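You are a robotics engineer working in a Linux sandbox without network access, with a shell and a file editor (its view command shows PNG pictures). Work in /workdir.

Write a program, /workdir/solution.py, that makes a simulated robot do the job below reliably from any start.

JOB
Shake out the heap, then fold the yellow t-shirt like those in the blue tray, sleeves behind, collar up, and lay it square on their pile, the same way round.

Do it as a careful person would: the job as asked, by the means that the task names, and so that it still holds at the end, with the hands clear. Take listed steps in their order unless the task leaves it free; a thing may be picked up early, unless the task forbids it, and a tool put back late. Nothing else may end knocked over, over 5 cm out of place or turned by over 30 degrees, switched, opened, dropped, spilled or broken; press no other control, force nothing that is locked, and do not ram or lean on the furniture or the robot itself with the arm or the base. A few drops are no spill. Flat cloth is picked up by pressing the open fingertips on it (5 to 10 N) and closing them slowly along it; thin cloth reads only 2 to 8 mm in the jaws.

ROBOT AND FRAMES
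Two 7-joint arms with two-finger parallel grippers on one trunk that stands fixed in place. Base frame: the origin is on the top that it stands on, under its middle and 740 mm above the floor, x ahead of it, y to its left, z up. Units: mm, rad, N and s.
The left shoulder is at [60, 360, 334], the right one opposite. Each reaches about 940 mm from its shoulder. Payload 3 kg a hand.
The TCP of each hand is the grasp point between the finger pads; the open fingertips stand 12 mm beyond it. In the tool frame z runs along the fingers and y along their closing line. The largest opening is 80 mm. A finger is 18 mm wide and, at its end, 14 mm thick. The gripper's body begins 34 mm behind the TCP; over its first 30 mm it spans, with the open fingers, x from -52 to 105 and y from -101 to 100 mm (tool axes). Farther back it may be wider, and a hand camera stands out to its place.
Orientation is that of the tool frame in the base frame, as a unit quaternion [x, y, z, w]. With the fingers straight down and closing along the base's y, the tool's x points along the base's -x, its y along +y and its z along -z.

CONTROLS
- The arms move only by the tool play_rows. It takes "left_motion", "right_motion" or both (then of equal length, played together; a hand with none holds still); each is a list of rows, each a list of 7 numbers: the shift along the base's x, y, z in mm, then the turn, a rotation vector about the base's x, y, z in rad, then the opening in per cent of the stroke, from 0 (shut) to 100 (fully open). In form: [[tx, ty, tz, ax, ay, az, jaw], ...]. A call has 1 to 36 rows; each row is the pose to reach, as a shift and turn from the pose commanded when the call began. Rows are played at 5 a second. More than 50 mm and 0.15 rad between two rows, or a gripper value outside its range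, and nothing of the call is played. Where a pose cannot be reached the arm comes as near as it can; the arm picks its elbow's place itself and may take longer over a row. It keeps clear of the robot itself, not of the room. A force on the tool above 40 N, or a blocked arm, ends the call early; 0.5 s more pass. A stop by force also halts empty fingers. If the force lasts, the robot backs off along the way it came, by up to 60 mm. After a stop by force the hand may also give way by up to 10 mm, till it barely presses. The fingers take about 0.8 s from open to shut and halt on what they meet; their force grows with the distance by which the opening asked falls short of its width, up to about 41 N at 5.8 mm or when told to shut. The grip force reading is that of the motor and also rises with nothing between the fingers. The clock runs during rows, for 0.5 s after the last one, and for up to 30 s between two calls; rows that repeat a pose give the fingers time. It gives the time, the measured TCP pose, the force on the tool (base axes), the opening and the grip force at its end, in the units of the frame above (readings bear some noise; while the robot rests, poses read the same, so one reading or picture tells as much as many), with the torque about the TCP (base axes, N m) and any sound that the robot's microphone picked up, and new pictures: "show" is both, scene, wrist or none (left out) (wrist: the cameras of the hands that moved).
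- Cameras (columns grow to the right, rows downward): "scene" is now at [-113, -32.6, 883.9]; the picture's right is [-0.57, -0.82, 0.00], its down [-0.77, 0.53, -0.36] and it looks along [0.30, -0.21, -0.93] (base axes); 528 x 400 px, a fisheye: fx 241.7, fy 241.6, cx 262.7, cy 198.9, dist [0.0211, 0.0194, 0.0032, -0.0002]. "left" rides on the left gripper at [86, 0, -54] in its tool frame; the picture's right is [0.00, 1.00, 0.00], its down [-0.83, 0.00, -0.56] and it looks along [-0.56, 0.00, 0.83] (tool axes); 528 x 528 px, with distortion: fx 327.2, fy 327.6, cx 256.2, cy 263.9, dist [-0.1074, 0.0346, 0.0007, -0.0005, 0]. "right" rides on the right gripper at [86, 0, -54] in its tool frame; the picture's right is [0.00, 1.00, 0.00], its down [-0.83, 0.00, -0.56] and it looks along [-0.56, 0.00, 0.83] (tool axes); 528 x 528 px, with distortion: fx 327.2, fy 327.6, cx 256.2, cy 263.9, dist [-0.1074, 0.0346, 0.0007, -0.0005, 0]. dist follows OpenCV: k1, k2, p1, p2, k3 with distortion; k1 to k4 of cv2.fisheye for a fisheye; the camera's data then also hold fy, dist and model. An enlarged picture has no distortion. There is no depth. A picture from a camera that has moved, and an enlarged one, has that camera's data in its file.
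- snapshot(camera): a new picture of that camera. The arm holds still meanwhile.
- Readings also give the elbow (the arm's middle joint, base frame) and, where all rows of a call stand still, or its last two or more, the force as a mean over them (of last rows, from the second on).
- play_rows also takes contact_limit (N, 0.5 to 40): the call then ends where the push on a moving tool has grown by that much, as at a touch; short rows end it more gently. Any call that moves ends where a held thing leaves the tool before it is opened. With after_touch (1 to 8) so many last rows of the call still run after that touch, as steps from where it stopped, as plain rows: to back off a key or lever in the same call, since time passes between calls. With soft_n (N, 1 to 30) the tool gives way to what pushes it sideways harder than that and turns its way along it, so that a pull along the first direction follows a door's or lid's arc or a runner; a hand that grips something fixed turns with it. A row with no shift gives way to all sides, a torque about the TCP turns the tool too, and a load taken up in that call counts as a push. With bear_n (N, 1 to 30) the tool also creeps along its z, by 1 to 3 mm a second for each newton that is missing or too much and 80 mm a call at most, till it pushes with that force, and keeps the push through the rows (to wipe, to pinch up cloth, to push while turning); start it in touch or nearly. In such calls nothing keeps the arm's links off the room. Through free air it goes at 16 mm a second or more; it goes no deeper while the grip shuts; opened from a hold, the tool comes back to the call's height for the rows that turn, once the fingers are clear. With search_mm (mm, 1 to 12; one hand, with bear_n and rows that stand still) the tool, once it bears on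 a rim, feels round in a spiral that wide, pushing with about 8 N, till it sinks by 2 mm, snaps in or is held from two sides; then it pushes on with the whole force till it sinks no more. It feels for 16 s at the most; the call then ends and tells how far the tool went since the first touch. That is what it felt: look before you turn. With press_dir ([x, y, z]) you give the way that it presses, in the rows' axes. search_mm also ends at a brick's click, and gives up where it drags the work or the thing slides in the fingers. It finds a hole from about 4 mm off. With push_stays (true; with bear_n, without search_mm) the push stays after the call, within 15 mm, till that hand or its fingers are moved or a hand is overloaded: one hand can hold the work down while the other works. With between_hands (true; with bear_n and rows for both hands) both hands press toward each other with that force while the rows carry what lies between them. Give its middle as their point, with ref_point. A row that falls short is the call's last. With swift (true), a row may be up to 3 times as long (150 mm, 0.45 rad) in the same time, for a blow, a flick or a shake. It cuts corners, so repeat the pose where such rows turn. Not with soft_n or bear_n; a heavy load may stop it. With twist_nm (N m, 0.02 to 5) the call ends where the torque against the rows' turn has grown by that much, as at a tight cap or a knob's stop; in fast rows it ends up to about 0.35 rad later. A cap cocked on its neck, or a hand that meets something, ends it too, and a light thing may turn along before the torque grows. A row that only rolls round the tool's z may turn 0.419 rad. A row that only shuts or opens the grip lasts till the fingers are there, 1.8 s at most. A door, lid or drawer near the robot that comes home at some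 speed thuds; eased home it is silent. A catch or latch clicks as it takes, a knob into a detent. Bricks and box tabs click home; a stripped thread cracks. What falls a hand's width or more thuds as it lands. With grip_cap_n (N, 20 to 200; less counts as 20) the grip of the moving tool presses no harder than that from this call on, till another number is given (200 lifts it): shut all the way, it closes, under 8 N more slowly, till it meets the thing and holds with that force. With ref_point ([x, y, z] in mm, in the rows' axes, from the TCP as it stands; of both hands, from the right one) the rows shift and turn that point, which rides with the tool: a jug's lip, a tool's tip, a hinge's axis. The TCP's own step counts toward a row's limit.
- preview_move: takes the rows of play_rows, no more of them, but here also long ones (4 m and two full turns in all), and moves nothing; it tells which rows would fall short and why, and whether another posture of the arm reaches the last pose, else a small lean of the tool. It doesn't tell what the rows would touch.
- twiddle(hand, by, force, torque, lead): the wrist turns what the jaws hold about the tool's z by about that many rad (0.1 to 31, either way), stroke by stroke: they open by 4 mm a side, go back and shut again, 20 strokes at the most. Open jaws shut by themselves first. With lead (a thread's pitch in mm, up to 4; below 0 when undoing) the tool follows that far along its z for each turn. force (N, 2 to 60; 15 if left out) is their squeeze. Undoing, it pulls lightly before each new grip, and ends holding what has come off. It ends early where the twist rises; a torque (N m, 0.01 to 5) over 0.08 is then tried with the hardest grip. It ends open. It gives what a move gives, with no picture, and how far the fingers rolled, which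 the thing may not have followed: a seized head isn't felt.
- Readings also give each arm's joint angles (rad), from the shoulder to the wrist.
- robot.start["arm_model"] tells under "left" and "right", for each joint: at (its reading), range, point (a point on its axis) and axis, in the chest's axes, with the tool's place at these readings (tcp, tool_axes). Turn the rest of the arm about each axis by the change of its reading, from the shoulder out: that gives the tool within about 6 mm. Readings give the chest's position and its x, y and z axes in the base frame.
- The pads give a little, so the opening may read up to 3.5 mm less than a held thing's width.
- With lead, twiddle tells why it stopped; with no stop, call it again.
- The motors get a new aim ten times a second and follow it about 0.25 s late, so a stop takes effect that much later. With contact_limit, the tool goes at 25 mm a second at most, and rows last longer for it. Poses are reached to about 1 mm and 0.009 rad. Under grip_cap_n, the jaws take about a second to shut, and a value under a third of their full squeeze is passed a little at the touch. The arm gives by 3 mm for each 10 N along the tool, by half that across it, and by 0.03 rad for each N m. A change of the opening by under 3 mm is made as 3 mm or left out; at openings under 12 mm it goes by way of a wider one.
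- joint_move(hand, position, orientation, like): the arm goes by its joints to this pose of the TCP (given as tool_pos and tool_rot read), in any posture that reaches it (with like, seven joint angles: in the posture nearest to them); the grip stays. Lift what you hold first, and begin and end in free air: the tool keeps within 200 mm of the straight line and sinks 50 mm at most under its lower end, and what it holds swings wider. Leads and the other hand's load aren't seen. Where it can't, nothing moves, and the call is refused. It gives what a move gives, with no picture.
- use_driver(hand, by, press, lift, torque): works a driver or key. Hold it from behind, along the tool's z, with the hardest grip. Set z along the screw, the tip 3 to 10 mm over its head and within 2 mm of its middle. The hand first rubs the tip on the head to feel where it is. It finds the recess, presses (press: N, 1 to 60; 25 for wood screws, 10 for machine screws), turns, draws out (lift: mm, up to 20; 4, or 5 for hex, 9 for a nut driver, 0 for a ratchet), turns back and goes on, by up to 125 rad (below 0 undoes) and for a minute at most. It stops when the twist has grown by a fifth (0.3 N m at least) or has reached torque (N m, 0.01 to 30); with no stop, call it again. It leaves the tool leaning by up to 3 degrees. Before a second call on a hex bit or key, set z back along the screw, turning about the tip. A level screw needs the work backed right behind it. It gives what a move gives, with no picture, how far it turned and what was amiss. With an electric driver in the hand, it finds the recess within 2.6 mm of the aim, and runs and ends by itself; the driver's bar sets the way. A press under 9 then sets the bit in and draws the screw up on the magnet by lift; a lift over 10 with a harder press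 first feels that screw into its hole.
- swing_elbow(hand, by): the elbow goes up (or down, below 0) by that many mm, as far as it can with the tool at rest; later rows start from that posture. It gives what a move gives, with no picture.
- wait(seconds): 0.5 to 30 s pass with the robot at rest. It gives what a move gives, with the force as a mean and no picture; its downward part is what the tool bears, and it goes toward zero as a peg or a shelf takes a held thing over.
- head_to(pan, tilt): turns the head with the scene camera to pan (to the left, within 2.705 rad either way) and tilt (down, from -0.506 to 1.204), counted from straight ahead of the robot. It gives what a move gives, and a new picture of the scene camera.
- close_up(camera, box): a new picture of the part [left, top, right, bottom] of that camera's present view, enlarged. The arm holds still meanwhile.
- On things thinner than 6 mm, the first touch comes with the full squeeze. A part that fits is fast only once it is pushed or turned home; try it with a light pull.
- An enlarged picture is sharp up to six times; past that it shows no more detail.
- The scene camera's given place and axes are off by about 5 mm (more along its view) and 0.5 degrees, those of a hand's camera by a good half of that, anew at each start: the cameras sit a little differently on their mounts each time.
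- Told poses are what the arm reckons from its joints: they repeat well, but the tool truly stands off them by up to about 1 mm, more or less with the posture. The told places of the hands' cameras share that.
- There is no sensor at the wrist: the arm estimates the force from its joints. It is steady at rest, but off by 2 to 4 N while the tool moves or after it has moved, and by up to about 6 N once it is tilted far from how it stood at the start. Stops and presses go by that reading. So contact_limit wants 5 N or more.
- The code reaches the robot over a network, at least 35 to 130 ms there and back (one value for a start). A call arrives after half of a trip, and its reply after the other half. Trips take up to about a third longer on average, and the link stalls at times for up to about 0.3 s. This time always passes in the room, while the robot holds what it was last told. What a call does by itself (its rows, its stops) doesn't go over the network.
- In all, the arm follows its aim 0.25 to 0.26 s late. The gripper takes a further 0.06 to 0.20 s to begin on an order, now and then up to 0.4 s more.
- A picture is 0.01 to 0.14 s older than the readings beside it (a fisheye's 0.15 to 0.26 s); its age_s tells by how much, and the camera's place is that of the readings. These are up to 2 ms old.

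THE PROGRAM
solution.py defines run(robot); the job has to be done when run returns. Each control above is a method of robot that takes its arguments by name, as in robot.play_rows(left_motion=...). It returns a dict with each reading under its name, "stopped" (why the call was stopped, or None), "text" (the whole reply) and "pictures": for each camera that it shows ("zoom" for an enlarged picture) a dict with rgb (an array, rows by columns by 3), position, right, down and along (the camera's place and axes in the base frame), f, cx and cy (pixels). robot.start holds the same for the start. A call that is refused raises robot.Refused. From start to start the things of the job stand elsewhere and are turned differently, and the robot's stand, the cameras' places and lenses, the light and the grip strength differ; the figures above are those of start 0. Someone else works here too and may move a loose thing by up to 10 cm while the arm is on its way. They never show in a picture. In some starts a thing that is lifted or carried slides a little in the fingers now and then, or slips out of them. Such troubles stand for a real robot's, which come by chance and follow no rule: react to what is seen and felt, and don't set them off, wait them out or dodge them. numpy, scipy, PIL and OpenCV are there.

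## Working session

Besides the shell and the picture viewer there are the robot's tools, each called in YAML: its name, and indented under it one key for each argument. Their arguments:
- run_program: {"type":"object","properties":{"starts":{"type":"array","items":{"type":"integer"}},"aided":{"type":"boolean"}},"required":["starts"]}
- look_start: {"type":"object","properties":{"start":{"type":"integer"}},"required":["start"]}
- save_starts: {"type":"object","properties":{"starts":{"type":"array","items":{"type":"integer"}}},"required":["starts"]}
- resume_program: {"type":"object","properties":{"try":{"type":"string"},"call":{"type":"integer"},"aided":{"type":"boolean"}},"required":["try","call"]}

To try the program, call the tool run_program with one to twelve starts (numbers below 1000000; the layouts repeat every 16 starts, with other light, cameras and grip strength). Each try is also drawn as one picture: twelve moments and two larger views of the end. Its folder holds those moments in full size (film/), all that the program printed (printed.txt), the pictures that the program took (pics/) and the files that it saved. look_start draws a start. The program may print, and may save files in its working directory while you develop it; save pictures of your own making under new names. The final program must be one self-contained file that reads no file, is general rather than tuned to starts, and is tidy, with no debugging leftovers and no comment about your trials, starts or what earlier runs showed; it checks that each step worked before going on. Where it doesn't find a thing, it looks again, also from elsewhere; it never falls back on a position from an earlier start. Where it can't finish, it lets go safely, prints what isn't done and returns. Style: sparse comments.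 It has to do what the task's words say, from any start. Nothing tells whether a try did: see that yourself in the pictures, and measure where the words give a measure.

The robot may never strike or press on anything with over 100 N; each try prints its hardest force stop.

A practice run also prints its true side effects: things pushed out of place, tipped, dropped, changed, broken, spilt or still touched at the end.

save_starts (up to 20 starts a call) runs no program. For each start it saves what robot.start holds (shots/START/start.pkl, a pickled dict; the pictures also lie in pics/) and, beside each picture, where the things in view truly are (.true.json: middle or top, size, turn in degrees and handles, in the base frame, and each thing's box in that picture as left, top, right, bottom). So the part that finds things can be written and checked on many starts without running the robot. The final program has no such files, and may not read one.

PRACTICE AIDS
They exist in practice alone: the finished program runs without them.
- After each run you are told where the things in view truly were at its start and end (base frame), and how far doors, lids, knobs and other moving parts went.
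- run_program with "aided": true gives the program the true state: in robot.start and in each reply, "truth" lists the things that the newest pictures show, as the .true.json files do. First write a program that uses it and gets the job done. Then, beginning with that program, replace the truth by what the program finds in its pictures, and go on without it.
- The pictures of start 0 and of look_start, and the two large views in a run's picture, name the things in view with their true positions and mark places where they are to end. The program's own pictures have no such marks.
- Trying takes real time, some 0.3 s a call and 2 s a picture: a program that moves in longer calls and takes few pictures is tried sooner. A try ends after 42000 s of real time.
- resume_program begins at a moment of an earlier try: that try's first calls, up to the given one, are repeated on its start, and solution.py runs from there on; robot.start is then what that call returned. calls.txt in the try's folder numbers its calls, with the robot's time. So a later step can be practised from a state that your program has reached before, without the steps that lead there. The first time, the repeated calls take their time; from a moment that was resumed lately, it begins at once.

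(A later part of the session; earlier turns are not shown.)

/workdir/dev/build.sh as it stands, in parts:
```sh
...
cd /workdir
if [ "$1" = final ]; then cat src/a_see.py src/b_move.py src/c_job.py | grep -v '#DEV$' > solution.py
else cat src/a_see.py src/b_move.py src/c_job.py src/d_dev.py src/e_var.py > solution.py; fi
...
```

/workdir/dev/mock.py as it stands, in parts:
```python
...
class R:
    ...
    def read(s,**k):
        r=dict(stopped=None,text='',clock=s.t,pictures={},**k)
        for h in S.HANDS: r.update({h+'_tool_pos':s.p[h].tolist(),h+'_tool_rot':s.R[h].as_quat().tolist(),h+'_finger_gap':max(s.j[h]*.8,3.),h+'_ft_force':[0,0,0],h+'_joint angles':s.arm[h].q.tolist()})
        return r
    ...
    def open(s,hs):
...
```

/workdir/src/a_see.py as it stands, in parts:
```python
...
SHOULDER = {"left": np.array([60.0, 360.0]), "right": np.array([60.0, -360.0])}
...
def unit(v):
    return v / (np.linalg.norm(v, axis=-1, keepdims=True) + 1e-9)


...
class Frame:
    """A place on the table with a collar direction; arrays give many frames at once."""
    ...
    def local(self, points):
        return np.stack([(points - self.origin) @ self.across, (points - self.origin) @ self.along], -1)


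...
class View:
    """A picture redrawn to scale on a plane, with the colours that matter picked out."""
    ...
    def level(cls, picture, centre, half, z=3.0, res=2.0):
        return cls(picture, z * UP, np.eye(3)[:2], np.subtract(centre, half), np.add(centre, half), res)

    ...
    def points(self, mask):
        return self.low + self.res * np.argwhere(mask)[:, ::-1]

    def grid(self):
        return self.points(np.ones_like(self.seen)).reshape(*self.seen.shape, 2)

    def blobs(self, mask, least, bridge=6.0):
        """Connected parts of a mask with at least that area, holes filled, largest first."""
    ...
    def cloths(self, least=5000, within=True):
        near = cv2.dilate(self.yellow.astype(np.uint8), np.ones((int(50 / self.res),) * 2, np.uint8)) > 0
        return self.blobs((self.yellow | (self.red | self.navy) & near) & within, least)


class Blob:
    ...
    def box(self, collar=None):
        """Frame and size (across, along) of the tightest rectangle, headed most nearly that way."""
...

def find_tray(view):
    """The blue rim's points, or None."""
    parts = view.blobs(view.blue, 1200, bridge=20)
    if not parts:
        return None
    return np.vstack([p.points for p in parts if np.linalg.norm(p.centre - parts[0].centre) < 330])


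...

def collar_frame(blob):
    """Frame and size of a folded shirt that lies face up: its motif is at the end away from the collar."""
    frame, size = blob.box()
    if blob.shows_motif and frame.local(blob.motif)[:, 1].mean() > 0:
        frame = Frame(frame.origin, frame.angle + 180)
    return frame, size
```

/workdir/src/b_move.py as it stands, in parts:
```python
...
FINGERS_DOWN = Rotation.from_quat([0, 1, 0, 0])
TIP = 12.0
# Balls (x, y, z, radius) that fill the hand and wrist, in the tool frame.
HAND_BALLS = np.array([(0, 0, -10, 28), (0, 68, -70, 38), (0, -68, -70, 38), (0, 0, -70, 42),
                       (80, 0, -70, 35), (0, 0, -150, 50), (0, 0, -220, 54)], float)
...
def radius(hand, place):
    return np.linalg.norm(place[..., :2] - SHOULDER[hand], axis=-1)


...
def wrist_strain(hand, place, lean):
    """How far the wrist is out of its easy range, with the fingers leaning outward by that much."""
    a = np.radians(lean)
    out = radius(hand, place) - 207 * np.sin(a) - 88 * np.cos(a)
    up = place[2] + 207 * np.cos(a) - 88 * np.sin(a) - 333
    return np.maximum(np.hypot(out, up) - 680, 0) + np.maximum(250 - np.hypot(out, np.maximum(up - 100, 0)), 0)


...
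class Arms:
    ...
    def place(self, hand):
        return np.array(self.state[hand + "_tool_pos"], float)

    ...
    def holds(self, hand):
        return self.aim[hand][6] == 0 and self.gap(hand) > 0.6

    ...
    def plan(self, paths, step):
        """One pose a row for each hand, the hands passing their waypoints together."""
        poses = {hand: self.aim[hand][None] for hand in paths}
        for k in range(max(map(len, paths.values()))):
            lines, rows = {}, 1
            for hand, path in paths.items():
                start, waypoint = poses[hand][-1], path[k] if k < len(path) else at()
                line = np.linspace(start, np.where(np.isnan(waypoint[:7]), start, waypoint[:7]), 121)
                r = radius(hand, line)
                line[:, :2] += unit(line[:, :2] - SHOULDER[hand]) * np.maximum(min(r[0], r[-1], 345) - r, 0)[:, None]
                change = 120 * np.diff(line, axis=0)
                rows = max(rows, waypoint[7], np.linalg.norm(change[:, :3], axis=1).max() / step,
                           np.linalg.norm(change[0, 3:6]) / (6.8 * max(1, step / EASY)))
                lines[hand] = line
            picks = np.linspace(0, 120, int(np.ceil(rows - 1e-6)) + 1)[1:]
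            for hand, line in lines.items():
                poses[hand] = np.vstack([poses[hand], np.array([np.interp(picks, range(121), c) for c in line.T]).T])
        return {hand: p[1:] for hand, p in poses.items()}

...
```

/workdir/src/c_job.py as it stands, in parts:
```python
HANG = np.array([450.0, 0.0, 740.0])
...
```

View /workdir/view/m.png

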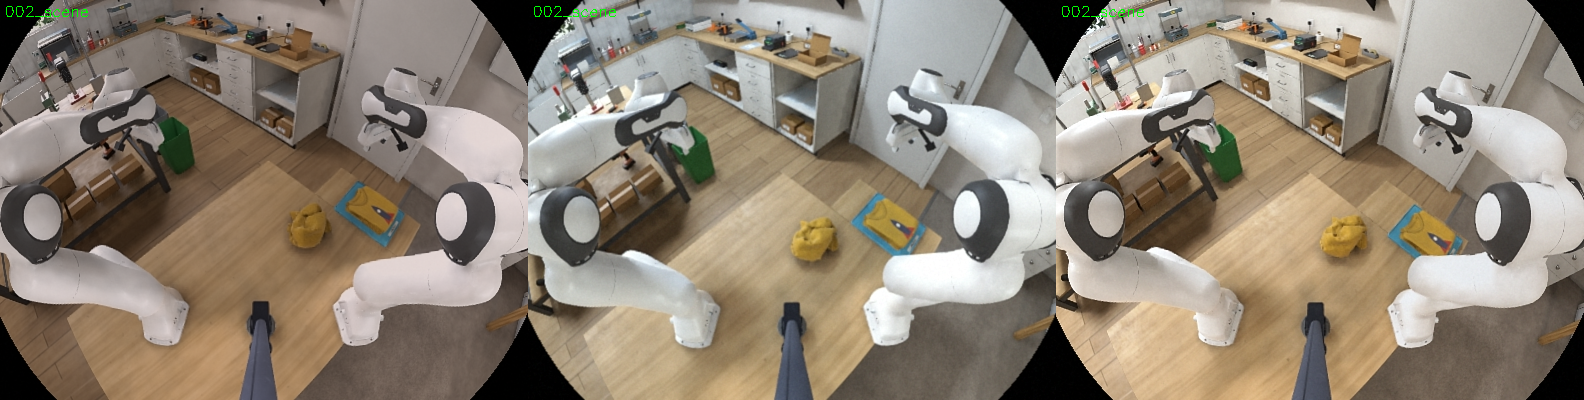

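```bash
cd /workdir
python3 - <<'E'
p='src/b_move.py'; s=open(p).read()
s=s.replace('''    """How far the wrist is out of its easy range, with the fingers leaning outward by that much."""
    a = np.radians(lean)
    out = radius(hand, place) - 207 * np.sin(a) - 88 * np.cos(a)
    up = place[2] + 207 * np.cos(a) - 88 * np.sin(a) - 333
    return np.maximum(np.hypot(out, up) - 680, 0) + np.maximum(250 - np.hypot(out, np.maximum(up - 100, 0)), 0)
''','''    """How far the wrist is out of easy range, or the elbow behind its base, with the fingers leaning outward."""
    a = np.radians(lean)
    out = radius(hand, place) - 207 * np.sin(a) - 88 * np.cos(a)
    up = place[2] + 207 * np.cos(a) - 88 * np.sin(a) - 333
    span = np.hypot(out, up)
    bend = np.arccos(np.clip((UPPER_ARM**2 + span**2 - FOREARM**2) / (2 * UPPER_ARM * span), -1, 1))
    elbow = UPPER_ARM * np.cos(np.arctan2(up, out) + bend)
    return np.maximum(span - 680, 0) + np.maximum(250 - span, 0) + np.maximum(-40 - elbow, 0)
''')
s=s.replace("TIP = 12.0\n","TIP = 12.0\nUPPER_ARM, FOREARM = 327.0, 393.0\n")
s=s.replace('''                line[:, :2] += unit(line[:, :2] - SHOULDER[hand]) * np.maximum(min(r[0], r[-1], 345) - r, 0)[:, None]
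''','''                least = np.minimum(min(r[0], r[-1]), np.interp(line[:, 2], (150, 400), (345, 440)))
                line[:, :2] += unit(line[:, :2] - SHOULDER[hand]) * np.maximum(least - r, 0)[:, None]
''')
open(p,'w').write(s)

p='src/a_see.py'; s=open(p).read()
a=s.index('def find_tray'); b=s.index('def collar_frame')
s=s[:a]+'''def find_piles(view):
    """Yellow cloth with a blue rim round it, the best rimmed first."""
    near_blue = cv2.dilate(view.blue.astype(np.uint8), np.ones((int(44 / view.res),) * 2, np.uint8))
    rim = Blob(view, near_blue > 0) if near_blue.any() else None
    piles = []
    for part in view.blobs(view.blue, 1200, bridge=44):
        centre, size, angle = cv2.minAreaRect(part.points.astype(np.float32))
        inside = np.all(np.abs(Frame(centre, angle + 90).local(view.grid())) < np.array(size) / 2 + 20, -1)
        piles += [(rim.holds(cloth.outline).mean(), cloth) for cloth in view.cloths(12000, inside)[:1]]
    return [cloth for rimmed, cloth in sorted(piles, key=lambda p: -p[0] * p[1].area) if rimmed > 0.25]


'''+s[b:]
open(p,'w').write(s)
E
cat > dev/t5.py <<'E'
import sys,pickle,json,glob,time; sys.path.insert(0,'dev'); sys.path.insert(0,'src')
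from a_see import *
def load(f):
    j=json.load(open(f[:-4]+'.json')); j['rgb']=cv2.imread(f)[:,:,::-1]; return j
LAY={0:(550,160),1:(479,-511),2:(747,453),3:(410,-444),4:(406,-439),5:(815,385),6:(820,360),7:(489,753),8:(420,-425),9:(815,415),10:(509,543),11:(392,-452),12:(354,-483),13:(525,535),14:(421,648),15:(531,117)}
for f in [f'shots/{s}/pics/000_scene.png' for s in range(16)]+sorted(glob.glob('runs/00[89]*/pics/002_scene.png')):
    s=int(f.split('/')[1].split('start')[-1]); t=time.time()
    P=find_piles(View.level(load(f),(450,0),(650,1000),z=24,res=4))
    print(f.split('/')[1],[((p.centre-LAY[s]).round().tolist(),int(p.area)) for p in P],round(time.time()-t,2),end=' | ')
print()
for f in sorted(glob.glob('runs/008*/pics/00[46]_[lr]*.png')):
    s=int(f.split('/')[1].split('start')[-1])
    P=find_piles(View.level(load(f),LAY[s],(320,320),z=34))
    print(f.split('/')[1][9:],[((p.centre-LAY[s]).round().tolist(),p.box()[1].round().tolist()) for p in P],end=' | ')
E
python3 dev/t5.py
```

```text
0 [([-8.0, 4.0], 34032)] 0.05 | 1 [([18.0, 8.0], 34496)] 0.05 | 2 [([10.0, 7.0], 33024)] 0.04 | 3 [([17.0, 13.0], 29920)] 0.05 | 4 [([15.0, 18.0], 23712)] 0.05 | 5 [([1.0, 16.0], 32784)] 0.04 | 6 [([0.0, 20.0], 34144)] 0.05 | 7 [] 0.04 | 8 [([8.0, 13.0], 31392)] 0.05 | 9 [([25.0, 31.0], 32400)] 0.04 | 10 [([6.0, -6.0], 32992)] 0.04 | 11 [([22.0, 24.0], 28960)] 0.06 | 12 [([52.0, 51.0], 14384)] 0.05 | 13 [([7.0, -6.0], 34480)] 0.04 | 14 [([5.0, -33.0], 18000)] 0.04 | 15 [([7.0, 15.0], 33680)] 0.04 | 008_start1 [([20.0, 10.0], 35216)] 0.05 | 008_start10 [([8.0, -8.0], 33200)] 0.04 | 008_start12 [([36.0, 44.0], 20656)] 0.05 | 008_start13 [([8.0, -6.0], 34640)] 0.04 | 008_start14 [([-2.0, 23.0], 36512)] 0.04 | 008_start2 [([7.0, 2.0], 32800)] 0.04 | 008_start3 [([18.0, 10.0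], 30528)] 0.06 | 008_start4 [([26.0, 33.0], 18080)] 0.06 | 008_start5 [([-3.0, 7.0], 32032)] 0.04 | 008_start7 [([1.0, 4.0], 34176)] 0.05 | 008_start8 [([-3.0, 39.0], 22304)] 0.06 | 009_start1 [([19.0, 10.0], 35136)] 0.05 | 009_start11 [([15.0, 12.0], 32704)] 0.05 | 009_start12 [([29.0, 38.0], 23904)] 0.05 | 009_start3 [([14.0, 7.0], 32160)] 0.05 | 009_start4 [([25.0, -10.0], 33312)] 0.05 | 009_start8 [([8.0, 13.0], 30784)] 0.05 | 
1 [([3.0, -2.0], [191.0, 219.0])] | 1 [([4.0, -3.0], [183.0, 221.0])] | 10 [([-3.0, -2.0], [181.0, 227.0])] | 10 [([4.0, 1.0], [180.0, 218.0])] | 12 [([-2.0, 4.0], [179.0, 217.0])] | 12 [([-1.0, 3.0], [179.0, 216.0])] | 13 [([-4.0, -2.0], [182.0, 228.0])] | 13 [([3.0, -0.0], [180.0, 220.0])] | 14 [([-1.0, -5.0], [181.0, 224.0])] | 14 [([4.0, -2.0], [179.0, 217.0])] | 2 [([-7.0, -1.0], [192.0, 227.0])] | 2 [([-0.0, -2.0], [181.0, 221.0])] | 3 [] | 3 [] | 4 [([-2.0, -1.0], [181.0, 218.0])] | 4 [([0.0, -1.0], [180.0, 219.0])] | 5 [([-17.0, 8.0], [191.0, 224.0])] | 5 [([-13.0, 8.0], [180.0, 217.0])] | 7 [([2.0, -5.0], [189.0, 228.0])] | 7 [([8.0, -2.0], [178.0, 216.0])] | 8 [([-3.0, -0.0], [182.0, 217.0])] | 8 [([-2.0, -1.0], [179.0, 217.0])] | 
```

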